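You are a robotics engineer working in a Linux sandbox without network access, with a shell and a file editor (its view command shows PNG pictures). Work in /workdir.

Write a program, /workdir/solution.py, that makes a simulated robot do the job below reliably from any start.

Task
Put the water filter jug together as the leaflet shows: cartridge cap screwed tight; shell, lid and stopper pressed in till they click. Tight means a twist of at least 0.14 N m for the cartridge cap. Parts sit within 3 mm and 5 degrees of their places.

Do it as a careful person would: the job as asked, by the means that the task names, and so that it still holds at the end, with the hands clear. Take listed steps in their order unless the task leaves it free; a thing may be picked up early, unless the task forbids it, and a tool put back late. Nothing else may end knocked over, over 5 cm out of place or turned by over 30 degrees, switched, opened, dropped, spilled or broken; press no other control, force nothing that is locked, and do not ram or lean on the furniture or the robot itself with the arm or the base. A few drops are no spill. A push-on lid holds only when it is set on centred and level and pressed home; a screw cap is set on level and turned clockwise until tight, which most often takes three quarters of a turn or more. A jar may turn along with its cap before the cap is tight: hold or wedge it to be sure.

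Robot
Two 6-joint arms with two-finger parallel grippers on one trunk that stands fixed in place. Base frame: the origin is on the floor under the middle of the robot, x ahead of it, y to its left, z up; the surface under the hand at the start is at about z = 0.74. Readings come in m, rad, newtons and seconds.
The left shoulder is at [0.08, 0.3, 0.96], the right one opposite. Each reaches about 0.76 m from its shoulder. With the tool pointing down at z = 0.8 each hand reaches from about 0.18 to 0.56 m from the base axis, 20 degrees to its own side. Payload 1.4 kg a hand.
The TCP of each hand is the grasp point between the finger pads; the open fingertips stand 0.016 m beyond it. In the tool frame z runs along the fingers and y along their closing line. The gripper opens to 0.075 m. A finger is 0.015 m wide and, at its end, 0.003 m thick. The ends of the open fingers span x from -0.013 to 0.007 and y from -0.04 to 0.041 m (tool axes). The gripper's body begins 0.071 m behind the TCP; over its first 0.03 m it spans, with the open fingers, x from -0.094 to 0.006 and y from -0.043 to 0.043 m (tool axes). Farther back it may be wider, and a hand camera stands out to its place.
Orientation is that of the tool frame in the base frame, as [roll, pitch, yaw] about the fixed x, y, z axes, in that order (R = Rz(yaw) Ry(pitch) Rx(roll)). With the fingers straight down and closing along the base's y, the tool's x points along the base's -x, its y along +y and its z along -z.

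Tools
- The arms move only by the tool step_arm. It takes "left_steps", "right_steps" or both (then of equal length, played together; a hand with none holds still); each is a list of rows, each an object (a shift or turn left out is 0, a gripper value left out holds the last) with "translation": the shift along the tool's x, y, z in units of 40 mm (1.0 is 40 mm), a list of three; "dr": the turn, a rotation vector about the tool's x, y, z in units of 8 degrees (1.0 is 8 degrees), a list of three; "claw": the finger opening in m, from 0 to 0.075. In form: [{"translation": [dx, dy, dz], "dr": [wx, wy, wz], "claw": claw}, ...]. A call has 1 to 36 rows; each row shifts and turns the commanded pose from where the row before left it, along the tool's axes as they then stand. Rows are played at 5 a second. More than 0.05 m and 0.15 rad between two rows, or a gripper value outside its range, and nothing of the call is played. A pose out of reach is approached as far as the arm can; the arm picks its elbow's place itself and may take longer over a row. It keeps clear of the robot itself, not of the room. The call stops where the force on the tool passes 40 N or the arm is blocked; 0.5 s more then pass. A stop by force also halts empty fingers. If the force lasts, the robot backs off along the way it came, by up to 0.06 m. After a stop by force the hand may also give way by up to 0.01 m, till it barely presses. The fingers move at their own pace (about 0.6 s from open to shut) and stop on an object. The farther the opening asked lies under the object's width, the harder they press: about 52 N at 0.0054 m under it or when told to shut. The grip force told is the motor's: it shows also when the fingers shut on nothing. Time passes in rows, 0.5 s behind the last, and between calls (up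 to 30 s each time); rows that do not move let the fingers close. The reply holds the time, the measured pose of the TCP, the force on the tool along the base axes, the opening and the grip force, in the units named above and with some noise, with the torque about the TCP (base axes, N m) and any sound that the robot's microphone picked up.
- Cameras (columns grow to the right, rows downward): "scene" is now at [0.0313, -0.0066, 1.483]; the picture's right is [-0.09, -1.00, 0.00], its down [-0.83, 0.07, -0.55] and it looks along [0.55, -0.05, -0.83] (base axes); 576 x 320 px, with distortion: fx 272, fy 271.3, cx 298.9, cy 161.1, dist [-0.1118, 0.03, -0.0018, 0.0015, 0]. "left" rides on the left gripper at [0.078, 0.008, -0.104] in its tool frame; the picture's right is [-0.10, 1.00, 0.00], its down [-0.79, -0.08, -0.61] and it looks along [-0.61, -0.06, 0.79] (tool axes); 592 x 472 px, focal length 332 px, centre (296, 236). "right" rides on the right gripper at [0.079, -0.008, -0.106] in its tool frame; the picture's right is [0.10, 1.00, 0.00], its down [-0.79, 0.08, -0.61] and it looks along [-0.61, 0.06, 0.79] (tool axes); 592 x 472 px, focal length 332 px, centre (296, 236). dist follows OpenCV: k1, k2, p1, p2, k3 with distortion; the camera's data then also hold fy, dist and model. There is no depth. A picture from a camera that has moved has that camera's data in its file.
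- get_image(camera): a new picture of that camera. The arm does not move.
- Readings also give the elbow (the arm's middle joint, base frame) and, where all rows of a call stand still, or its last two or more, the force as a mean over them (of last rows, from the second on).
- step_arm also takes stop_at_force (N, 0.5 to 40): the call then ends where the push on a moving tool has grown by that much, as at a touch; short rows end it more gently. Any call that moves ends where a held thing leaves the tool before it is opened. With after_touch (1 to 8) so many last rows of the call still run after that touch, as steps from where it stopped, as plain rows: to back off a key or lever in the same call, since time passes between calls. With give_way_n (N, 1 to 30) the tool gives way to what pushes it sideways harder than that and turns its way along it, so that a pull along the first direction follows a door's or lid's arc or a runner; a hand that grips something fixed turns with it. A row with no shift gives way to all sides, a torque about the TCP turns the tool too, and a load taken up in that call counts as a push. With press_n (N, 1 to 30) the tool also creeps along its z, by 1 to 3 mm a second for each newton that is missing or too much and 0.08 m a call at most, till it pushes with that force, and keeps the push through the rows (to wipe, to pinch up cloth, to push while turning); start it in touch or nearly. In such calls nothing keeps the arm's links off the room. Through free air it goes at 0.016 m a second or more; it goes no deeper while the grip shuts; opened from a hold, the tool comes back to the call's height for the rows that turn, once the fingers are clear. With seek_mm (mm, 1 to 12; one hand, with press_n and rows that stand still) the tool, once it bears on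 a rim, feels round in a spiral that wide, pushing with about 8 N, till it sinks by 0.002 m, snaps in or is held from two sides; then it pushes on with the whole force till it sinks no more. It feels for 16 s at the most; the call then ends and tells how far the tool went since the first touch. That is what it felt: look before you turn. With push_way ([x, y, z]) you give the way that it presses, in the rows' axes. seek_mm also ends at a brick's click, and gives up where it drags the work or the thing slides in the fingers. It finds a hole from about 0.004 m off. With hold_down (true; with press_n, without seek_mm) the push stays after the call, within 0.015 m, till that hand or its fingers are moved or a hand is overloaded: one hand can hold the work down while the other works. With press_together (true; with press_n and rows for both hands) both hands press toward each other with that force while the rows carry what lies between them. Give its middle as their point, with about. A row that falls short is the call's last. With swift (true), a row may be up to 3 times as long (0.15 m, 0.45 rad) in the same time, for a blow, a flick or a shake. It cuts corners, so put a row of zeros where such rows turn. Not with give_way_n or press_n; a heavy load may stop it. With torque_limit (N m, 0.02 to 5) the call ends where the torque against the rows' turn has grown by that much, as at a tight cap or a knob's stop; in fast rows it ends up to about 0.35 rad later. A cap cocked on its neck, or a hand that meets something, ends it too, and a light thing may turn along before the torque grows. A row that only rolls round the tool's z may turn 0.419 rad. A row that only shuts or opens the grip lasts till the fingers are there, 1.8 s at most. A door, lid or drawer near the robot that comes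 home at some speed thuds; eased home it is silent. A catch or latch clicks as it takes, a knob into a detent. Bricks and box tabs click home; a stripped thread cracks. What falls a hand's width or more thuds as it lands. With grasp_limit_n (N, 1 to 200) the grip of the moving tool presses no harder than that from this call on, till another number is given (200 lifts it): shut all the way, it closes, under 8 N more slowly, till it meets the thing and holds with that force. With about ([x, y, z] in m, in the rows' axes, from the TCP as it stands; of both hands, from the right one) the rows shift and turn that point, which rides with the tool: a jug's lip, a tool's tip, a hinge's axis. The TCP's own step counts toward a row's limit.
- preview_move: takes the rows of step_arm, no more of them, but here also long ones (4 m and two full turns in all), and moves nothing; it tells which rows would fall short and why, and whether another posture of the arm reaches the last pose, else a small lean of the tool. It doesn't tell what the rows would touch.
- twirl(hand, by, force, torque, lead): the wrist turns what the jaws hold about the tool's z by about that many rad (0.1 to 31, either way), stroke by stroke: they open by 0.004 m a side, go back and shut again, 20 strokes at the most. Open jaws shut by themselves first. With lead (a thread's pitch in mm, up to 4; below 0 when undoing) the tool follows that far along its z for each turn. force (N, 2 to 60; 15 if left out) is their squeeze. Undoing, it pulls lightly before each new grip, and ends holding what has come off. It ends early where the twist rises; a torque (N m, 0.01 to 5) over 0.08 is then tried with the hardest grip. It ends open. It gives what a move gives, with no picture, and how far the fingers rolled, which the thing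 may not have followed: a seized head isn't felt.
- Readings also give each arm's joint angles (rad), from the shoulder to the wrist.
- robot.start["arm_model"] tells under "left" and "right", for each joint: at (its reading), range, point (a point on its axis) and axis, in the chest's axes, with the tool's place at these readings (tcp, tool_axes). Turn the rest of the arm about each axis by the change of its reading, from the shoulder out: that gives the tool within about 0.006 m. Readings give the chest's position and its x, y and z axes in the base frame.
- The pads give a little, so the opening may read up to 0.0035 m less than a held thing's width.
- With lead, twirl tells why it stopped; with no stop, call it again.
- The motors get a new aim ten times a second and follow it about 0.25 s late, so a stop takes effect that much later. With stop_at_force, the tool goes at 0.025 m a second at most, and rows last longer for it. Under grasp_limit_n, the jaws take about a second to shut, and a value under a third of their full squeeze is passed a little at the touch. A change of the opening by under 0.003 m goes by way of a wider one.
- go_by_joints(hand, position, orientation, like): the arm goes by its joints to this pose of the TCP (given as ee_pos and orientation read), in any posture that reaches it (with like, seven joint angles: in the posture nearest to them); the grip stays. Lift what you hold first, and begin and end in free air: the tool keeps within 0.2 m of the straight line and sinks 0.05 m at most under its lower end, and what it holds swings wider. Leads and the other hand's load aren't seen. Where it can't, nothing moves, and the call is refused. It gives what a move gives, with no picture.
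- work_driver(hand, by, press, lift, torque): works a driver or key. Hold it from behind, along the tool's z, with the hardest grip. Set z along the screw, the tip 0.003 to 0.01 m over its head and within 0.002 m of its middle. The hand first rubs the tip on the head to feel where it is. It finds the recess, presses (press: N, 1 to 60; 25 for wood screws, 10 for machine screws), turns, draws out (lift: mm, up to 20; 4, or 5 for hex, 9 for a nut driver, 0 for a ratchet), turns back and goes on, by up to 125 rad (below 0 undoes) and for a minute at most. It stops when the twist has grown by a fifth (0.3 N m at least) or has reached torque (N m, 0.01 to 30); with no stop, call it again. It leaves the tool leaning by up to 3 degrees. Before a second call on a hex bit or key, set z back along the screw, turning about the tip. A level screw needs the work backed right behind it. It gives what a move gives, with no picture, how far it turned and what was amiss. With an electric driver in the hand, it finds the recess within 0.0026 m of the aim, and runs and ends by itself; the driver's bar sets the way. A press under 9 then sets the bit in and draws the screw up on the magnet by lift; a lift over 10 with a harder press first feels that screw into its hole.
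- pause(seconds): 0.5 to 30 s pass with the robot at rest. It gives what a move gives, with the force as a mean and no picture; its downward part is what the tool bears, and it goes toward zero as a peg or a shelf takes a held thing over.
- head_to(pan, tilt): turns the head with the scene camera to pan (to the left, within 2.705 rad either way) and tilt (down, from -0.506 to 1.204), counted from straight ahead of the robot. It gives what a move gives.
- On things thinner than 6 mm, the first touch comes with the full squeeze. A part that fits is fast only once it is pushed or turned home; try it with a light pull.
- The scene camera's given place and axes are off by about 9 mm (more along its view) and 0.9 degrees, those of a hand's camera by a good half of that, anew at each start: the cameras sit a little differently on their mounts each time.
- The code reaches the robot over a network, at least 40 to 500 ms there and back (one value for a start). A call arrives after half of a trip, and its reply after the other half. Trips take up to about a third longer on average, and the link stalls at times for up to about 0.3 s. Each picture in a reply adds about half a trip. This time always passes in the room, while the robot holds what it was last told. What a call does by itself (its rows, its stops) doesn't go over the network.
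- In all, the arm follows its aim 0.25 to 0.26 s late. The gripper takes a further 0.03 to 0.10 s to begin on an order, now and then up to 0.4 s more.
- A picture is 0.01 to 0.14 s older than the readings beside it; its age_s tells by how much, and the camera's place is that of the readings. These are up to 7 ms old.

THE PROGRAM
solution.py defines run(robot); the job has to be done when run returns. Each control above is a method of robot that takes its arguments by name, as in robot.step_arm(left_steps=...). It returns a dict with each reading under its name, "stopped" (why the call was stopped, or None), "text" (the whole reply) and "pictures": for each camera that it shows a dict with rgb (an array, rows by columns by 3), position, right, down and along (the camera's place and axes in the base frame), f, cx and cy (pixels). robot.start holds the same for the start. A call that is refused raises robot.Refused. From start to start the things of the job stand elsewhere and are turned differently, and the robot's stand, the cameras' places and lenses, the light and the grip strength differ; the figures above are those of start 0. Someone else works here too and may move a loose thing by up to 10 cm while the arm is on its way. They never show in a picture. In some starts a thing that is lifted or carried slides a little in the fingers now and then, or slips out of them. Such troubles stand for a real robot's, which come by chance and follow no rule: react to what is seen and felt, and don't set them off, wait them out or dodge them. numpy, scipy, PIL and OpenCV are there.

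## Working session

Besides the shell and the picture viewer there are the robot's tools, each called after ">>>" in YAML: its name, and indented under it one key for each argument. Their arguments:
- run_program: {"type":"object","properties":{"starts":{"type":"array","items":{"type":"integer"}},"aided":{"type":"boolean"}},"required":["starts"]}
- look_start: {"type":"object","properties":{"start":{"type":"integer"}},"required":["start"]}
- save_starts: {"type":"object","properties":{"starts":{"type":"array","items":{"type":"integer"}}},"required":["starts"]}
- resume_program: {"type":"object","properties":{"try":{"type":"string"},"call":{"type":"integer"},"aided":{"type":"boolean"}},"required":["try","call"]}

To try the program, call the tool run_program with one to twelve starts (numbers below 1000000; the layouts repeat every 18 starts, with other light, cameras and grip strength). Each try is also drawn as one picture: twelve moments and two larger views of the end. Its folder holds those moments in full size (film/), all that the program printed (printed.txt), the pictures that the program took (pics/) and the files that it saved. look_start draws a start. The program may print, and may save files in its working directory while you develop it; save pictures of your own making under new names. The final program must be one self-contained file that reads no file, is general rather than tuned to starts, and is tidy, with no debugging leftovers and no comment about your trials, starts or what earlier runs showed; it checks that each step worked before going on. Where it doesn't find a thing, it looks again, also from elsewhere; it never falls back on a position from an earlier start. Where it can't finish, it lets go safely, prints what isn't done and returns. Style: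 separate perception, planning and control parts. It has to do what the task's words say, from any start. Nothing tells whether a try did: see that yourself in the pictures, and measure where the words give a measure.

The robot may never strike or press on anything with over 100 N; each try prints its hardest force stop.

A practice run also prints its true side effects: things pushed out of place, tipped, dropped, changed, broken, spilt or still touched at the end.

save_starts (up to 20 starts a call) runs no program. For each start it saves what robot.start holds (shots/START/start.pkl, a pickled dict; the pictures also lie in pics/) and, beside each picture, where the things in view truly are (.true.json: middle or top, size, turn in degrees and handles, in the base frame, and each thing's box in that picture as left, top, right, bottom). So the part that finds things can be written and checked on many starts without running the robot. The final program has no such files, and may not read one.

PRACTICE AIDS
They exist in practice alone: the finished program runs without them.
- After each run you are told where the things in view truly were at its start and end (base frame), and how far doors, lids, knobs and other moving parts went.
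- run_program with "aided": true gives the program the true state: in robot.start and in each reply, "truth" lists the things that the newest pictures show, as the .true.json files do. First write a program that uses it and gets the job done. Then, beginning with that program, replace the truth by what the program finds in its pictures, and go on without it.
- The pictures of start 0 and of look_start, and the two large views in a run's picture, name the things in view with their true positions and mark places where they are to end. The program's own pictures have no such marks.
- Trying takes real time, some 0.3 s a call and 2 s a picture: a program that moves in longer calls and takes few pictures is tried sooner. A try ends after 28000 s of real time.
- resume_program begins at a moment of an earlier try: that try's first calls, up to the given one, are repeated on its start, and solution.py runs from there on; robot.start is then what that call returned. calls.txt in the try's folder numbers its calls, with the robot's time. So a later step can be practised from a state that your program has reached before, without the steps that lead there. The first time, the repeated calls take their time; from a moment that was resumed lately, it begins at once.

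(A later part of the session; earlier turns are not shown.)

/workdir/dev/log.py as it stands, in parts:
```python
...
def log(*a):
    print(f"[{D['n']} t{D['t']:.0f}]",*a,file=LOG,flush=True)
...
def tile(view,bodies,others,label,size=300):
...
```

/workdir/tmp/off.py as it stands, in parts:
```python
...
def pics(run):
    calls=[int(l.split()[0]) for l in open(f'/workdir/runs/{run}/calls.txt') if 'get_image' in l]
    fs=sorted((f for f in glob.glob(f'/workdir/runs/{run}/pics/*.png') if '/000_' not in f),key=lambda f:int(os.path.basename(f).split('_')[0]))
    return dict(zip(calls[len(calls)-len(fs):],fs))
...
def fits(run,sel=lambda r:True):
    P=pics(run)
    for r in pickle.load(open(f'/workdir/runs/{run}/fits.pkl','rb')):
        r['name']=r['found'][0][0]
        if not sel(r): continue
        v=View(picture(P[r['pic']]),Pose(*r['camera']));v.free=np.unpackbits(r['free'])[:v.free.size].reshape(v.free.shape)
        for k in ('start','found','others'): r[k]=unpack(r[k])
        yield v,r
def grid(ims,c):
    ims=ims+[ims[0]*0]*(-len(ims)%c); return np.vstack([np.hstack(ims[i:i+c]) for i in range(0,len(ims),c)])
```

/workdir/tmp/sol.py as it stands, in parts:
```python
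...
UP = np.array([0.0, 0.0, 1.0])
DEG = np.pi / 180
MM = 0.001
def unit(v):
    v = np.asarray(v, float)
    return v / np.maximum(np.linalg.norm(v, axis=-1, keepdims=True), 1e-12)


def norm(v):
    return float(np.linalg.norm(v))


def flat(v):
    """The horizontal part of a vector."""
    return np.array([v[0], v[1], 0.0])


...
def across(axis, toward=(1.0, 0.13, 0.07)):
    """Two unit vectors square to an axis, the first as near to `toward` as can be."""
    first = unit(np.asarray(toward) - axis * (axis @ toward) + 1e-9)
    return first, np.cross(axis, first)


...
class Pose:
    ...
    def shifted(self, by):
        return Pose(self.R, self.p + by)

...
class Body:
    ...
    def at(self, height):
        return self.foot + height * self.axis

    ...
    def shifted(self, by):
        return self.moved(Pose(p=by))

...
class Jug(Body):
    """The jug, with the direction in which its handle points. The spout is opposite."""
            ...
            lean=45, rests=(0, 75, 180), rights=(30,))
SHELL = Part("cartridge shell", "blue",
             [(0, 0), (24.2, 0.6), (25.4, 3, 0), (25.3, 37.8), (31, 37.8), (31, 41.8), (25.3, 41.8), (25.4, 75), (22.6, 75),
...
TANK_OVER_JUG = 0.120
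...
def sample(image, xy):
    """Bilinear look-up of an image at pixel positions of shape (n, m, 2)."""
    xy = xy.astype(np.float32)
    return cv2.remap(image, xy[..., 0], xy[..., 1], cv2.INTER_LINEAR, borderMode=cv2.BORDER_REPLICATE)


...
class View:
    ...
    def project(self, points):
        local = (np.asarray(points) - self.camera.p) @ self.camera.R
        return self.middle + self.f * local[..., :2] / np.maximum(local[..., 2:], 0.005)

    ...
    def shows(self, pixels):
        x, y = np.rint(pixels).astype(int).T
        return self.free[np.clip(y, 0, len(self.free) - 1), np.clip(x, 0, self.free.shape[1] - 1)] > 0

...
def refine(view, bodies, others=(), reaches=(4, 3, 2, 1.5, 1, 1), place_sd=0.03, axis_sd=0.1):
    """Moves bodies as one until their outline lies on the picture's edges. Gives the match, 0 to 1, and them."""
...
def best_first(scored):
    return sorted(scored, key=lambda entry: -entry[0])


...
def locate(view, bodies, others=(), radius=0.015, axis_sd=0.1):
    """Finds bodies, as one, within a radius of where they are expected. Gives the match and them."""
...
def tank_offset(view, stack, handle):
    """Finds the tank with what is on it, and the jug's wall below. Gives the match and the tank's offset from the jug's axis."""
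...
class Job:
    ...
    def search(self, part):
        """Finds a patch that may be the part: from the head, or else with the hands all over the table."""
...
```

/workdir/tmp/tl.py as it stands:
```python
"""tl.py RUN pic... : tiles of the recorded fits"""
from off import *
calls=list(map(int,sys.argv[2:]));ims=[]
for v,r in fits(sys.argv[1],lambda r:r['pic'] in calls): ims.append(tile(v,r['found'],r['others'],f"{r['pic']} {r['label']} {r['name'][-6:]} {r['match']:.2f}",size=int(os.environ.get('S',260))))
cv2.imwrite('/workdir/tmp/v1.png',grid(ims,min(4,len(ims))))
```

View /workdir/tmp/v1.png

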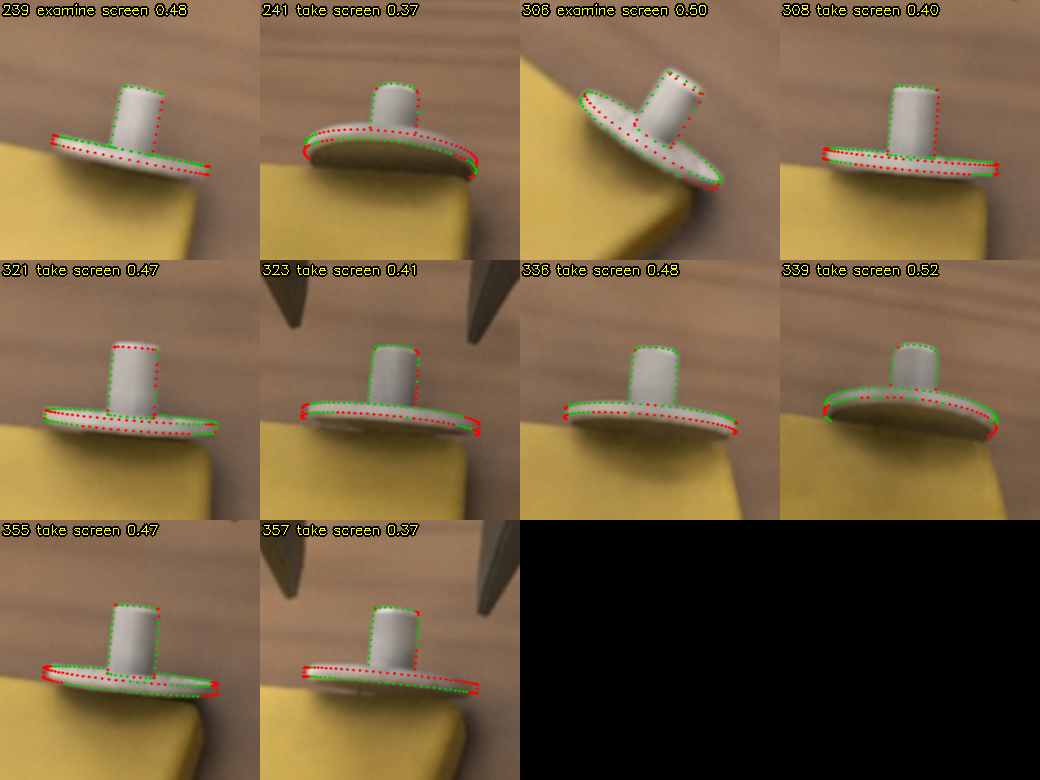

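```bash
cd /workdir; ./lg 016_start71 20 205 'FIX|lower|TROUBLE|TRUTH|enter|take ' | head -70
```

```text
[24 t50] take left tank c[12 -56.5 38.1] ax[-24.2 -0 ] tilt155.0 
[26 t55] take 0.80 tank c[475.8 195.8 794.3] ax[-2.3 -1.3] tilt2.7 moved [2.3 10.9 2.3]
[28 t57] take 0.76 tank c[474.8 196.7 793.7] ax[-2.3 -1.6] tilt2.8 moved [-1 0.9 -0.6]
[37 t75] FIX [446.5 28.9 883.3] [0.4 2.5] held foot [-98.5 -90 59.2] tilt 3.9 | in hand [26.4 -52.8 74.9] lean 24.9 side -2.5
[37 t75] TRUTH jug [442 39.5] -90.0 | 
[39 t79] FIX [446.5 28.9 883.3] [0.4 2.5] held foot [-46.6 -51.3 64.4] tilt 1.4 | in hand [26.4 -52.7 75.1] lean 24.9 side -2.6
[39 t79] TRUTH jug [442 39.5] -90.0 | 
[40 t82] enter left 
[44 t86] FIX [446.5 28.9 883.3] [0.4 2.5] held foot [0.5 -0.1 59.9] tilt 0.3 | in hand [26.5 -52.5 75.3] lean 24.9 side -2.8
[44 t86] TRUTH jug [442 39.5] -90.0 | tank [4 -8.5 63 ] y-97 t1
[48 t93] lower True miss [0.6 -0.1 -4.4] -> [1.2 -0.7 1.2]
[57 t102] lower True miss [-0.1 0.2 -7 ] -> [-2 1.3 -0.2]
[59 t105] lower False miss [-2 1.3 -46.2] -> [-2.7 2.3 -43.9]
[62 t108] FIX [446.5 28.9 883.3] [0.4 2.5] held foot [-1 -0.2 58.9] tilt 0.6 | in hand [25.9 -53.3 75 ] lean 24.6 side -2.2
[62 t108] TRUTH jug [442 39.5] -90.0 | tank [4 -7.5 62 ] y-97 t1
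[66 t114] lower True miss [1.2 -0.6 -3.9] -> [1.4 -0.4 0.1]
[78 t127] lower True miss [-0.1 0.4 -6 ] -> [-1.4 0.8 -0.6]
[80 t130] lower False miss [-1.4 0.8 -46.6] -> [-5 3.8 -42.7]
[83 t133] FIX [446.5 28.9 883.3] [0.4 2.5] held foot [-2 0.8 58.1] tilt 0.3 | in hand [25.6 -53.2 75.2] lean 24.4 side -2.3
[83 t133] TRUTH jug [443.4 40.5] -91.0 | tank [1.6 -7.5 61 ] y-96 t1
[90 t143] lower True miss [0.2 0 -4.1] -> [1 -0 1.9]
[101 t155] lower True miss [-0.2 -0 -6.4] -> [-1.7 1.1 -0.6]
[103 t157] lower False miss [-1.7 1.1 -46.6] -> [-3.9 5.1 -43.4]
[106 t161] FIX [446.5 28.9 883.3] [0.4 2.5] held foot [1 -0.4 58.1] tilt 0.1 | in hand [25.4 -53.1 75.4] lean 24.1 side -2.4
[106 t161] TRUTH jug [443.4 39.5] -91.0 | tank [4.6 -7.5 61 ] y-96 t1
[111 t167] lower True miss [0.4 0.1 -3.8] -> [0.8 -0.4 2.1]
[123 t181] lower True miss [-0.8 0.4 -6.5] -> [-1.8 0.9 -0.6]
[124 t182] lower False miss [-1.8 0.9 -46.6] -> [-2.3 2.1 -45.8]
[127 t186] FIX [446.5 28.9 883.3] [0.4 2.5] held foot [0.3 1.2 58.1] tilt 0.2 | in hand [25.1 -53 75.6] lean 23.9 side -2.4
[127 t186] TRUTH jug [443.4 39.5] -91.0 | tank [3.6 -6.5 61 ] y-96 t1
[133 t193] lower True miss [0.1 0.3 -4.5] -> [-0.4 -0.7 0.1]
[139 t200] lower True miss [-0.1 0.2 -7.5] -> [0.1 -0.2 0.4]
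[142 t204] lower False miss [0.1 -0.2 -45.6] -> [-4.8 3.9 -41.2]
[145 t207] FIX [446.5 28.9 883.3] [0.4 2.5] held foot [-0.3 -0.5 58.8] tilt 0.1 | in hand [25 -52.9 75.8] lean 23.8 side -2.5
[145 t207] TRUTH jug [443.4 39.5] -91.0 | tank [3.6 -7.5 62 ] y-96 t1
[149 t212] lower True miss [0.9 -0.6 -4 ] -> [0.4 -0.3 0.6]
[158 t222] lower True miss [0.3 -0.2 -6.3] -> [-1.7 0.5 -0.6]
[160 t225] lower False miss [-1.7 0.5 -46.6] -> [-4.5 4.6 -42.4]
[163 t228] FIX [446.5 28.9 883.3] [0.4 2.5] held foot [-2.6 0.3 58.9] tilt 0.3 | in hand [24.7 -52.9 75.9] lean 23.6 side -2.5
[163 t228] TRUTH jug [443.9 39.5] -92.0 | tank [0.1 -7.5 62 ] y-96 t1
[167 t234] lower True miss [0.8 -0.7 -3.7] -> [0.3 -0.5 0.3]
[173 t240] lower True miss [0.3 -0.2 -7.7] -> [0.5 0.2 -0.4]
[177 t245] lower False miss [0.5 0.2 -46.4] -> [-3.8 6.4 -37.5]
[180 t248] FIX [446.5 28.9 883.3] [0.4 2.5] held foot [2 -1.2 58.3] tilt 0.3 | in hand [24.6 -52.8 76.1] lean 23.4 side -2.6
[180 t248] TRUTH jug [443.9 39.5] -92.0 | tank [5.1 -8.5 62 ] y-96 t1
[185 t255] lower True miss [-0.2 0.1 -6.2] -> [1.5 -0.7 1 ]
[198 t270] lower True miss [-0.5 0.3 -9.3] -> [-1.2 0.6 -0.6]
[200 t272] lower False miss [-1.2 0.6 -46.6] -> [-5.1 3.8 -43.8]
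[200 t272] TROUBLE in enter : the tank does not go in
```

```bash
cd /workdir; ./lg 016_start71 262 440 'FIX|TROUBLE|put_down|take [lr]|insert [lr]' | head -40; awk '$1>=311&&$1<=314' runs/016_start71/moves.txt | sed -E 's/ +/ /g'
```

```text
[271 t379] FIX [450.1 28.2 885.8] [0.4 0.5] held foot [-1.8 0.2 58.4] tilt 0.3 | in hand [30.4 -51.9 78.1] lean 24.5 side -3.3
[297 t410] FIX [445.7 33.1 881 ] [0.8 2.3] 
[302 t423] take right shell c[13.2 0 34.3] ax[-28.6 -0 ] tilt150.0 
[312 t440] insert right
[314 t446] FIX [448.7 33.3 875.7] [0.7 -0.8] held foot [0.1 -7.5 94.4] tilt 1.1 | in hand [31.4 -0.2 65.6] lean 29.9 side 0.2
[314 t446] TROUBLE in insert : the pose is out of reach
[316 t450] put_down right shell c[517.7 -427.2 777.5] ax[0 0.] tilt0.0
[340 t490] take right shell c[13.2 0 34.3] ax[-28.6 -0 ] tilt150.0 
[351 t506] insert right
[353 t514] FIX [448.6 33.4 875.8] [0.7 -0.8] held foot [1.5 -5.3 95 ] tilt 1.0 | in hand [30.6 -0.1 66.4] lean 30.1 side 0.1
[353 t514] TROUBLE in insert : the pose is out of reach
[355 t518] put_down right shell c[517.7 -427.2 777.5] ax[0 0.] tilt0.0
[378 t556] take right shell c[13.2 0 34.3] ax[-28.6 -0 ] tilt150.0 
[388 t573] insert right
[390 t580] FIX [448.5 33.6 875.6] [0.7 -0.8] held foot [0.1 -8.8 93.6] tilt 0.9 | in hand [32.1 0.1 65.6] lean 30.1 side -0.1
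[390 t580] TROUBLE in insert : the pose is out of reach
[392 t584] put_down right shell c[517.7 -427.2 777.5] ax[0 0.] tilt0.0
[415 t624] take right shell c[13.2 0 34.3] ax[-28.6 -0 ] tilt150.0 
[424 t639] insert right
[426 t647] FIX [448.6 33.3 875.8] [0.7 -0.8] held foot [0.6 -6.2 92.5] tilt 0.5 | in hand [31.1 0.4 67 ] lean 30.3 side -0.3
[431 t655] FIX [447.8 35.1 876.2] [0.7 -0.7] held foot [0.2 -2.5 9.9] tilt 0.1 | in hand [30.9 0.2 66.3] lean 29.8 side -0.2
311 t439.8 r 6 p [ 334.4 -215.7 861.3] lag [2.4 0.1 3.7] [-0.2 -0.6 0.1] F [-0.1 0.3 -1.9] T [-2 -3 -3] w49.9 q [ 9.6 -0.1 133.8 27.8 23.4 45.8] dq [ 2 -7 -9 6 -5 2]
313 t445.8 r 22 p [ 443.4 22.8 1042.6] lag [0.9 0.2 1.2] [ 0.1 -0.2 -0.1] F [-4.6 -4.7 -4.2] T [ 6 -1 4] w49.9 q [40.1 42.3 33.5 74.5 -0. -0.1] dq [-1 3 -9 2 -1 0]
```

```bash
cd /workdir; for d in runs/013* runs/016*; do echo -n "$(basename $d): "; awk '/insert (left|right)/&&!s{s=1;h=$4} s==1&&/take_fix/{m=m" "$4} s==1&&/TRUTH/{t=$0} s==1&&/lower/{sub(/.*\|/,"",t);print h,m,t;exit}' $d/log.txt; done; cd tmp; python - <<'E'
from off import *
P=pics('016_start71')
ims=[cv2.resize(cv2.imread(P[k])[::-1,::-1],None,fx=.7,fy=.7,interpolation=cv2.INTER_AREA) for k in (37,39,44)]
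T=[tile(v,r['found'],r['others'],f"{r['pic']} {r['match']:.2f}",size=414) for v,r in fits('016_start71',lambda r:r['pic'] in (37,39,44) and r['label']=='take_fix')][:3]
cv2.imwrite('v1.png',np.vstack([np.hstack(ims),np.hstack(T)]))
E
```

```text
013_start37: left  0.61 0.67 0.65  tank [-2.  -2.5 59. ] y-110 t0
013_start38: left  0.67 0.57 0.66  tank [ 0.   2.5 59. ] y-110 t1
013_start40: left  0.69 0.54 0.00  tank [-1.   1.5 58. ] y64 t0
013_start42: left  0.63 0.54 0.58  tank [-7.   1.5 63. ] y-99 t1
013_start43: left  0.67 0.55 0.76  tank [-3.   1.5 58. ] y-110 t0
013_start44: left  0.58 0.56 0.00  tank [-5.   9.5 65. ] y-47 t2
013_start45: left  0.64 0.65 0.49  tank [ 2.  -1.5 59. ] y-102 t0
013_start47: left  0.76 0.77 0.79  tank [ 0.   3.5 53. ] y45 t1
013_start50: left  0.64 0.71 0.72  tank [ 3.  -3.5 56. ] y52 t1
013_start51: left  0.66 0.53 0.00  tank [-2.   0.5 56. ] y111 t4
016_start55: left  0.63 0.69 0.00  tank [-2.  -2.5 57. ] y-96 t2
016_start56: left  0.64 0.64 0.00  tank [-3.   3.5 62. ] y-112 t0
016_start58: left  0.60 0.60 0.00  tank [ 0.   1.5 54. ] y58 t3
016_start60: left  0.55 0.52 0.00  tank [-3.  -0.5 59. ] y-111 t0
016_start61: left  0.61 0.48 0.64  tank [-2.   1.5 60. ] y-113 t0
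016_start62: left  0.58 0.59 0.00  tank [-6.   7.5 63. ] y-45 t1
016_start63: left  0.67 0.70 0.00  tank [ 0.  -0.5 59. ] y-109 t0
016_start65: left  0.48 0.50 0.00  tank [ 1.  -3.5 59. ] y71 t1
016_start68: left  0.69 0.73 0.74  tank [-1.   2.5 56. ] y58 t1
016_start71: left  0.69 0.49 0.00  tank [ 4.  -8.5 63. ] y-97 t1
```

View /workdir/tmp/v1.png

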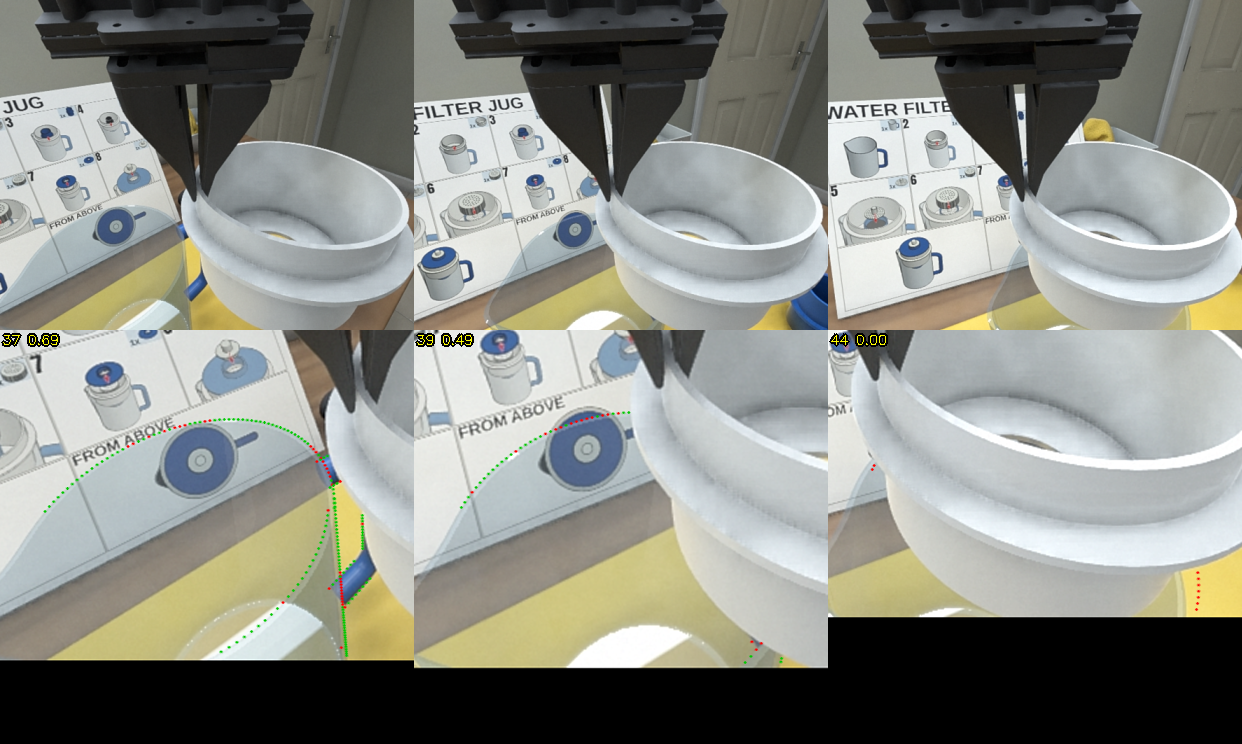

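```bash
cd /workdir; ./lg 016_start58 276 280; ./lg 016_start62 425 446 'twist|FIX|TRUTH|TROUBLE|clasp'; ./mv_ 016_start62 436 444;  cd tmp; OMP_NUM_THREADS=1 S=330 python tl.py 016_start58 279
```

```text
[277 t422] check_held 0.57 cap c[342.1 -75 812.1] ax[-0.7 -3.1] tilt3.2 moved [-0.6 -0.8 -0.6]
[277 t422] insert right
[279 t428] check_held 0.68 cap c[388.3 82.5 984.2] ax[-0.1 -0.3] tilt0.3 moved [-0 0.1 -0.1]
[279 t428] take_fix 0.24 tank c[385.4 101.2 922 ] ax[-1.2 -0.8] tilt1.4 moved [-2.6 16.2 10 ]
[279 t428] TROUBLE in insert : the jug is not where it was
[279 t428] recover
[279 t428] free_hands
[425 t601] twist 19:13 18:8 18:14 18:21
[428 t605] clasp right cap c[2.7 0 14.7] ax[-32.9 -0 ] tilt145.0 
[431 t612] FIX [492 -10.2 871.7] [1.4 -1.9] 
[431 t612] TRUTH jug [488.9 -4.6] -85.0 | tank [-2.9 -1.4 0 ] y-43 t0 | cap [-2.9 -1.4 30.7] y-58 t0
[438 t622] twist 18:15 8:STOP
[441 t625] clasp right cap c[2.7 0 14.7] ax[-32.9 -0 ] tilt145.0 
[444 t629] TROUBLE in clasp : something holds the hand back
436 t619.3 r 4 p [486.2 -22.4 923.9] lag [-58 -41.4 -84.7] [-13.1 17.4 -2.8] F [-1.6 1.2 20.7] T [-15 -35 15] w57.8 dq [3 129 72 167 -59 -38]
437 t620.6 r 4 p [485.3 -23.2 918.7] lag [-74.9 -56.7 -99.4] [-16.6 21 -1.1] F [1 1.1 25.2] T [4 -3 -2] w57.8 dq [0 154 100 208 -71 -2]
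438 t621.9 r 4 p [491.4 -16 929.3] lag [-93.5 -64.9 -111.9] [-20.5 24.5 -13.2] F [-0.9 0.2 2.2] T [3 12 -4] w57.8 dq [20 146 144 232 -148 -214]
439 t622.7 r 1 p [490.7 -15.8 928.9] lag [0.7 -0.2 0.4] [0.1 -0.1 0.1] F [-1.2 -1.1 0.3] T [3 8 -1] w57.8 dq [-2 1 -2 0 3 3]
440 t623.5 r 1 p [490.7 -15.8 928.9] lag [0.7 -0.2 0.4] [0.1 -0.1 0.1] F [-1 -0.8 0.4] T [2 8 3] w57.8 dq [-2 1 -2 0 3 3]
441 t624.6 r 2 p [489.3 -16.7 927 ] lag [2.1 0.7 2.3] [0.3 -0.3 0.1] F [0 0.2 0.7] T [6 -2 3] w68.8 dq [-2 2 -10 1 3 2]
442 t627.2 r 10 p [488.5 -18.1 927.2] lag [2.4 1.8 4.1] [0.9 -1.1 0.6] F [-1.3 -0.5 0.1] T [1 -4 -2] w68.6 dq [-1 -9 6 -16 9 10]
443 t628.2 r 2 p [489.8 -17.8 926 ] lag [2.8 2.7 8.2] [1.3 -1.4 0.5] F [0.7 -0.4 0.7] T [-2 -2 -4] w68.8 dq [-1 -15 2 -15 12 8]
444 t629.2 r 2 p [489.1 -17.9 928.1] lag [4.3 3.8 9.9] [1.5 -1.9 0.6] F [6.6 3.7 1.4] T [-4 6 -2] w68.8 dq [0 -15 -3 -19 10 9]
```

View /workdir/tmp/v1.png

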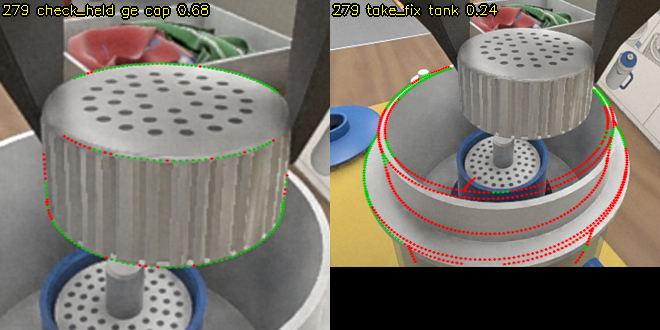

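```bash
cd /workdir; awk '/\] screw/{s=1} /fit lid/{s=0} s' runs/016_start55/log.txt | grep -E 'twist|TRUTH|TEXT' | sed -E 's/ +/ /g; s/\[ /[/g; s/cartridge //g; s/\| (carbon|screen)[^|]*//g' | cut -c1-150
```

```text
[399 t518] TRUTH jug [407.4 150.5] -91.0 | tank [0.6 -3.5 0. ] y-94 t0 | shell [0.6 -3.5 -33.5] y-148 t0 | cap [0.6 -3.5 34.7] y33 t0
[402 t521] TRUTH jug [407.4 150.5] -91.0 | tank [0.6 -3.5 0. ] y-94 t0 | shell [0.6 -3.5 -33.5] y-148 t0 | cap [0.6 -3.5 34.7] y33 t0
[413 t536] twist 20:7 20:5 20:4 20:9
[414 t538] TEXT heard: pop
[418 t545] TRUTH jug [407.4 150.5] -91.0 | tank [-0.4 -1.5 0. ] y-95 t0 | shell [-1.4 -1.5 -33.5] y-148 t0 | cap [-1.4 -1.5 33.7] y-46 t0
[433 t563] twist 20:2 20:5 19:4 20:7
[438 t572] TRUTH jug [407.4 150.5] -91.0 | tank [-0.4 -1.5 0. ] y-95 t0 | shell [-0.4 -1.5 -32.5] y-149 t0 | cap [-0.4 -1.5 34.7] y-124 t0
[442 t577] TEXT heard: snap
[449 t588] twist 20:4 20:10 20:5 20:3
[454 t597] TRUTH jug [407.9 151.5] -92.0 | tank [-2.9 -1.5 0. ] y-95 t0 | shell [-2.9 -1.5 -33.5] y-149 t0 | cap [-2.9 -1.5 32.7] y157 t0
[468 t614] twist 20:0 20:5 20:4 20:0
[473 t623] TRUTH jug [407.9 151.5] -92.0 | tank [-3.9 0.5 0. ] y-95 t0 | shell [-3.9 0.5 -33.5] y-149 t0 | cap [-3.9 0.5 32.7] y77 t0
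[485 t639] twist 20:12 20:4 20:10 20:6
[490 t648] TRUTH jug [407.9 152.5] -92.0 | tank [-3.9 -0.5 0. ] y-95 t0 | shell [-3.9 -0.5 -33.5] y-149 t0 | cap [-3.9 -0.5 31.7] y-2 t0
[500 t662] twist 19:7 20:5 20:5 20:11
[505 t671] TRUTH jug [407.9 152.5] -92.0 | tank [-3.9 -0.5 0. ] y-95 t0 | shell [-3.9 -0.5 -33.5] y-149 t0 | cap [-3.9 -0.5 30.7] y-80 t0
[516 t686] twist 20:5 19:8 16:STOP
[523 t695] TRUTH jug [407.3 153.5] -93.0 | tank [-0.3 -1.5 0. ] y-95 t0 | shell [-0.3 -1.5 -33.5] y-150 t0 | cap [-0.3 -1.5 30.7] y-136 t0
[530 t704] twist 7:STOP
[535 t708] TRUTH jug [406.7 153.4] -94.0 | tank [2.3 -1.4 0. ] y-94 t0 | shell [2.3 -1.4 -33.5] y-149 t0 | cap [2.3 -1.4 30.7] y-143 t0
```

```bash
cd /workdir; python - <<'E'
import re,glob
for d in sorted(glob.glob('runs/016*')):
    out=[];d0=None;s=0
    for l in open(d+'/log.txt'):
        if '] screw' in l: s=1
        if not s: continue
        if 'twist' in l: out.append(l.split('twist')[1].strip());need=1
        elif 'TRUTH' in l:
            y={k:int(v) for k,v in re.findall(r'(\w+) \[[^]]*\] y(-?\d+)',l)}
            if 'cap' in y and 'shell' in y:
                d1=(y['cap']-y['shell'])%360
                if d0 is None: d0=d1;need=0
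                if need: out[-1]+=f" => {(d0-d1)%360+360} sh{y['shell']} tk{y['tank']}";need=0
    print(d[-2:],' | '.join(out[-3:]))
E
cat tmp/a8.py
```

```text
55 19:7 20:5 20:5 20:11 => 472 sh-149 tk-95 | 20:5 19:8 16:STOP => 527 sh-150 tk-95 | 7:STOP => 535 sh-149 tk-94
56 19:5 19:7 19:12 18:12 => 538 sh-69 tk-112 | 3:STOP => 540 sh-70 tk-112 | 9:STOP => 540 sh-78 tk-118
58 20:12 20:9 19:15 18:18 => 537 sh161 tk58 | 5:STOP => 540 sh159 tk58 | 1:STOP => 539 sh158 tk58
60 19:9 19:12 19:12 18:16 => 535 sh-53 tk-111 | 7:STOP => 540 sh-55 tk-112 | 1:STOP => 540 sh-56 tk-112
61 
62 18:15 8:STOP => 541 sh170 tk-41 | 10:STOP => 541 sh160 tk-49 | 11:STOP => 541 sh149 tk-58
63 20:9 20:12 19:1 19:1 => 464 sh-48 tk-109 | 20:12 20:14 19:16 16:STOP => 536 sh-50 tk-108 | 5:STOP => 539 sh-52 tk-108
65 20:2 20:6 20:9 19:11 => 466 sh-32 tk71 | 20:7 20:11 19:14 18:STOP => 539 sh-36 tk71 | 4:STOP => 540 sh-40 tk68
68 20:7 20:5 20:6 20:9 => 476 sh129 tk56 | 19:4 19:6 19:24 11:STOP => 539 sh124 tk57 | 2:STOP => 540 sh123 tk56
71 19:8 20:12 20:12 20:5 => 472 sh-23 tk-95 | 19:7 20:7 19:25 16:STOP => 540 sh-28 tk-95 | 1:STOP => 540 sh-29 tk-95
from off import *
import re
def data():
    for run in sorted(os.listdir('../runs')):
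        if run[:3] not in('013','010','009'): continue
        T={}
        for l in open(f'../runs/{run}/log.txt'):
            m=re.search(r'TRUTH.*?tank \[(.*?)\]',l)
            if m: T[int(l[1:].split()[0])]=np.array(m.group(1).split(),float)*MM
        for v,r in fits(run,lambda r:r['label']=='offset' and r['match']>.35):
            if r['pic'] in T: yield run,v,r,flat(T[r['pic']])
def est(v,stack,handle,sd):
    tank=stack[0];jug=Jug(tank.at(-TANK_OVER_JUG),tank.axis,handle)
    starts=[jug]+[jug.shifted(3*MM*heading(a)) for a in np.arange(4)*np.pi/2]
    m,(jug,)=best_first(refine(v,[s],stack,(2,1.5,1,1),(0.005,0.005,1e-5),sd) for s in starts)[0]
    return m,flat(tank.at(TANK.mouth)-jug.top),jug
if __name__=='__main__':
  R=[];seen=set()
  for run,v,r,t in data():
    stack=r['others'];s=unit(flat(stack[0].foot-v.camera.p));a=np.cross(UP,s);key=(run,s[1]>0)
    if key in seen: continue
    seen.add(key);row=[]
    for sd in (1e-3,.02):
        m,o,j=est(v,stack,r['found'][0].handle,sd);row+=[(o-t)@a*1000,(o-t)@s*1000]
    R.append([s[1]>0,*row,(j.axis-stack[0].axis)@a/DEG,(j.axis-stack[0].axis)@s/DEG])
  R=np.array(R)
  for side in (0,1): A=R[R[:,0]==side][:,1:];print(len(A),'mean',A.mean(0),'sd',A.std(0),'max',np.abs(A).max(0))
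```

```bash
cd /workdir/tmp; cat > b3.py <<'E'
from off import *
import re
def data(runs=('013','016')):
    for run in sorted(os.listdir('../runs')):
        if run[:3] not in runs: continue
        T={}
        for l in open(f'../runs/{run}/log.txt'):
            m=re.search(r'TRUTH.*?tank \[(.*?)\]',l)
            if m: T[int(l[1:].split()[0])]=np.array(m.group(1).split(),float)*MM
        for v,r in fits(run,lambda r:r['label']=='offset'):
            if r['pic'] in T: yield run,v,r,flat(T[r['pic']])
if __name__=='__main__':
  last=None
  for run,v,r,t in data(('016',)):
    stack=r['others'];s=unit(flat(stack[0].foot-v.camera.p));a=np.cross(UP,s)
    m,o=tank_offset(v,stack,r['found'][0].handle)
    if run!=last: print();print(run[-2:],end=' ');last=run
    print(f"{'R' if s[1]>0 else 'L'}{r['pic']} {m:.2f} c{(o-t)@a*1e3:+.1f} s{(o-t)@s*1e3:+.1f};",end=' ')
E
OMP_NUM_THREADS=1 python b3.py
```

```text
55 L585 0.58 c-1.7 s-0.1; R588 0.49 c-2.4 s-0.9; L612 0.58 c-2.1 s-0.7; R615 0.51 c-2.2 s-1.4; L636 0.58 c-2.3 s-0.7; R639 0.51 c-2.3 s-2.1; L661 0.58 c-2.2 s+0.1; R664 0.49 c-2.2 s-1.3; L690 0.58 c-1.9 s-0.3; R693 0.51 c-2.4 s-1.5; L735 0.59 c-1.9 s-0.4; R738 0.48 c-1.4 s-0.7; 
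56 L530 0.45 c-1.9 s-2.5; R533 0.47 c-0.3 s+0.4; L581 0.56 c+0.3 s-0.5; R584 0.49 c-0.1 s+4.5; 
58 L559 0.54 c+0.5 s+1.4; R562 0.51 c+1.1 s-1.5; L587 0.53 c-0.1 s+1.8; R590 0.53 c+0.5 s-2.1; L629 0.59 c-0.0 s+0.6; R632 0.46 c-2.2 s-2.5; L651 0.59 c-0.6 s+1.1; R654 0.48 c-1.9 s-2.2; 
60 L568 0.45 c-2.3 s-1.9; R571 0.52 c-0.4 s-1.4; L593 0.47 c-2.7 s-1.5; R596 0.52 c+1.6 s-2.5; L621 0.48 c-2.3 s-0.8; R624 0.53 c+1.2 s-1.8; L649 0.47 c-2.3 s-0.4; R652 0.53 c+0.5 s-1.6; L691 0.43 c-2.3 s-1.2; R694 0.53 c+1.3 s-1.7; 
62 L535 0.45 c+0.2 s-3.3; R538 0.49 c+1.6 s-3.1; L561 0.44 c-1.7 s-4.7; R564 0.50 c+0.9 s-2.5; L589 0.46 c-1.0 s-5.3; R592 0.51 c+1.8 s-2.5; L635 0.44 c-0.9 s-5.5; R638 0.48 c-1.2 s-3.3; 
63 L535 0.46 c+1.0 s-2.7; R538 0.51 c+1.4 s-2.6; L579 0.46 c+2.0 s-1.5; R582 0.51 c+1.5 s-1.7; 
65 L486 0.54 c-0.3 s-3.1; R489 0.54 c-2.7 s-0.8; L517 0.55 c-0.3 s-1.9; R520 0.54 c-2.8 s-0.9; L545 0.55 c-1.2 s-3.8; R548 0.57 c-1.9 s-1.6; L599 0.54 c-0.8 s-1.4; R602 0.53 c-2.1 s-1.5; 
68 L601 0.48 c+0.8 s+0.1; R604 0.51 c-1.5 s-0.5; L625 0.53 c+0.4 s-0.1; R628 0.51 c-1.3 s-1.8; L672 0.51 c+1.1 s+0.0; R675 0.48 c-0.7 s-0.9; 
71 L842 0.47 c+0.8 s-3.3; R845 0.50 c+0.2 s-2.3; L868 0.48 c+1.0 s-2.5; R871 0.50 c-0.3 s-2.0; L899 0.47 c+2.1 s-2.2; R902 0.52 c-1.1 s-1.3; L950 0.45 c+1.1 s-2.9; R953 0.49 c-0.4 s-1.9; 
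```

```bash
cd /workdir/tmp; cat > b4.py <<'E'
from b3 import *
ims=[]
for run,v,r,t in data(('016',)):
    if (run[-2:],r['pic']) not in (('55',636),('55',639),('60',621),('65',489)): continue
    stack=r['others']
    _, stack = locate(v, stack, (), 0.035, 0.05)
    sight = unit(flat(stack[0].foot - v.camera.p))
    shifts = [MM * (farther * sight + higher * UP) for farther in (-8, 0, 8) for higher in (-3, 0, 3)]
    found, stack = best_first(refine(v, [b.shifted(shift) for b in stack], (), (6, 4, 3, 2, 1.5, 1, 1)) for shift in shifts)[0]
    jug=Jug(stack[0].at(-TANK_OVER_JUG)-t,stack[0].axis,r['found'][0].handle)
    ims.append(tile(v,[jug,*stack],[],f"{run[-2:]} {r['pic']} {found:.2f} {mm(t)}",size=620))
cv2.imwrite('v1.png',grid(ims,2))
E
OMP_NUM_THREADS=1 python b4.py
```

```text
(no output)
```

View /workdir/tmp/v1.png

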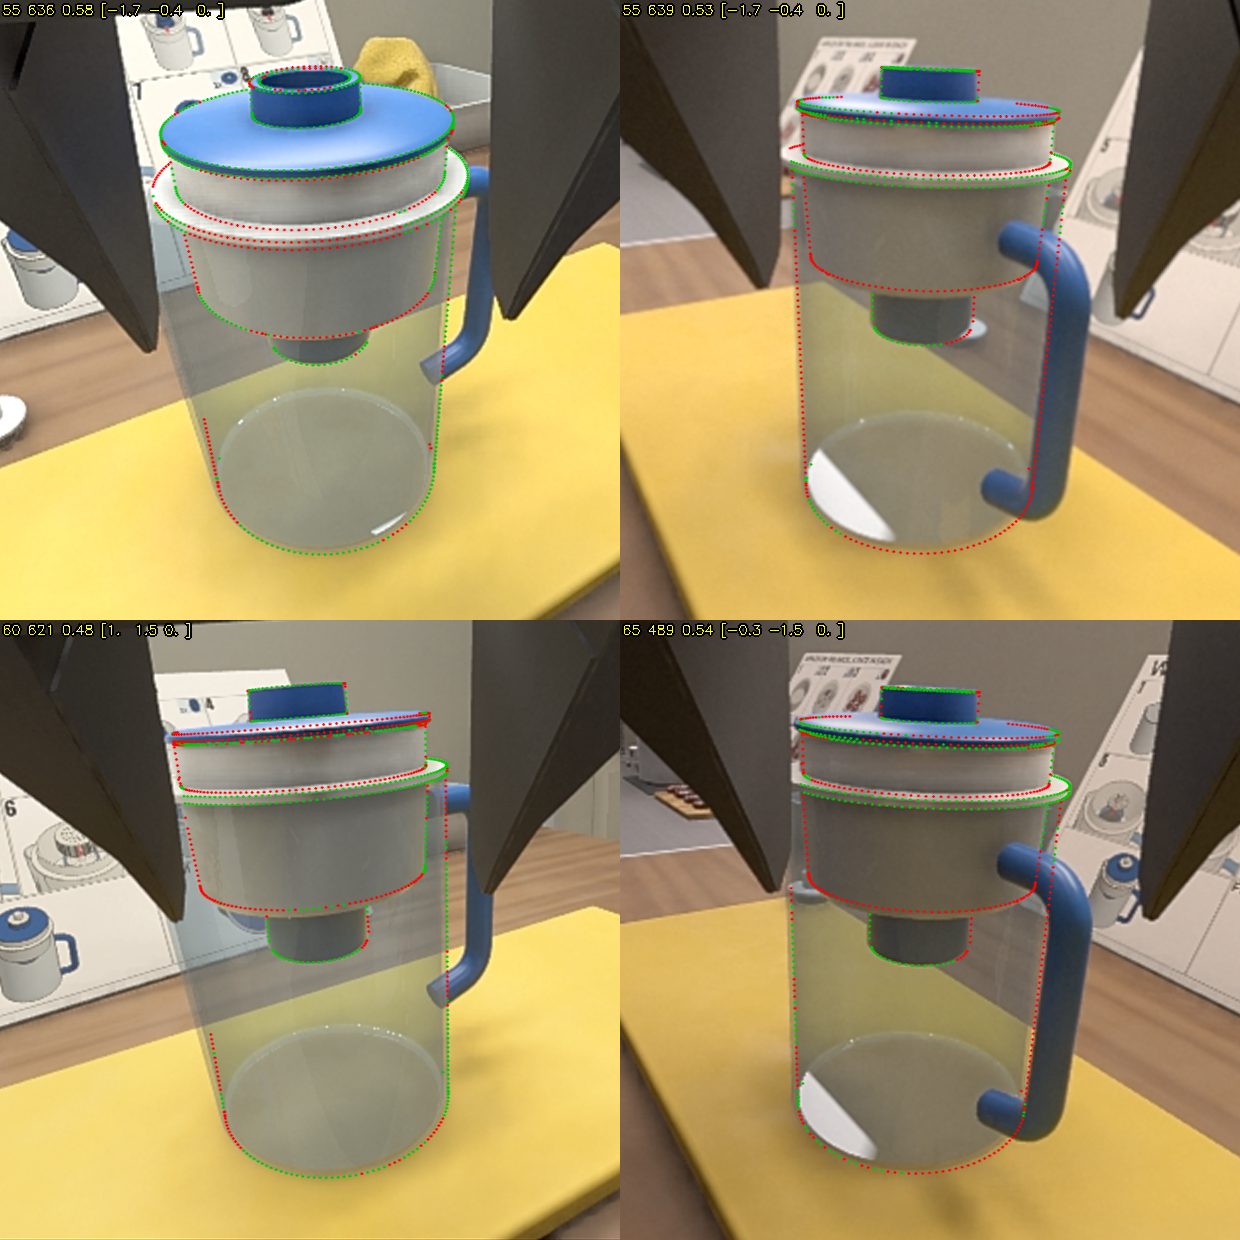

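```bash
cd /workdir/tmp; cat > b5.py <<'E'
from off import *
acc=[];ims=[]
phi=np.arange(-100,100.1,.25)*DEG;rr=np.arange(50,85,.1)*MM
for run in sorted(os.listdir('../runs')):
    if run[:3] not in('013','016'): continue
    for v,r in fits(run,lambda r:r['label']=='register' and r['match']>.5):
        j=r['found'][0];e1,e2=across(j.axis,-j.handle)
        pts=j.top+rr[:,None,None]*(np.cos(phi)[None,:,None]*e1+np.sin(phi)[None,:,None]*e2)
        uv=v.project(pts);im=sample(v.rgb,uv);ok=v.shows(uv.reshape(-1,2)).reshape(uv.shape[:2])
        g=np.linalg.norm(np.gradient(cv2.GaussianBlur(im,(0,0),2),axis=0),axis=2)*ok
        acc.append(np.minimum(g,1.2))
        if len(ims)<3: ims.append(tile(v,r['found'],[],run,size=400))
a=np.mean(acc,0);a=(255*a/a.max()).astype(np.uint8);a=cv2.cvtColor(a,cv2.COLOR_GRAY2BGR)
for R in (60,65,70,75,80): a[int((R-50)*10),::8]=(0,0,255)
for p in range(-90,91,15): a[::8,int((p+100)*4)]=(0,255,0)
a=cv2.resize(a[::-1],(1200,525))
print(len(acc));cv2.imwrite('v1.png',np.vstack([a,np.hstack(ims)]))
E
OMP_NUM_THREADS=1 python b5.py
```

```text
39
```

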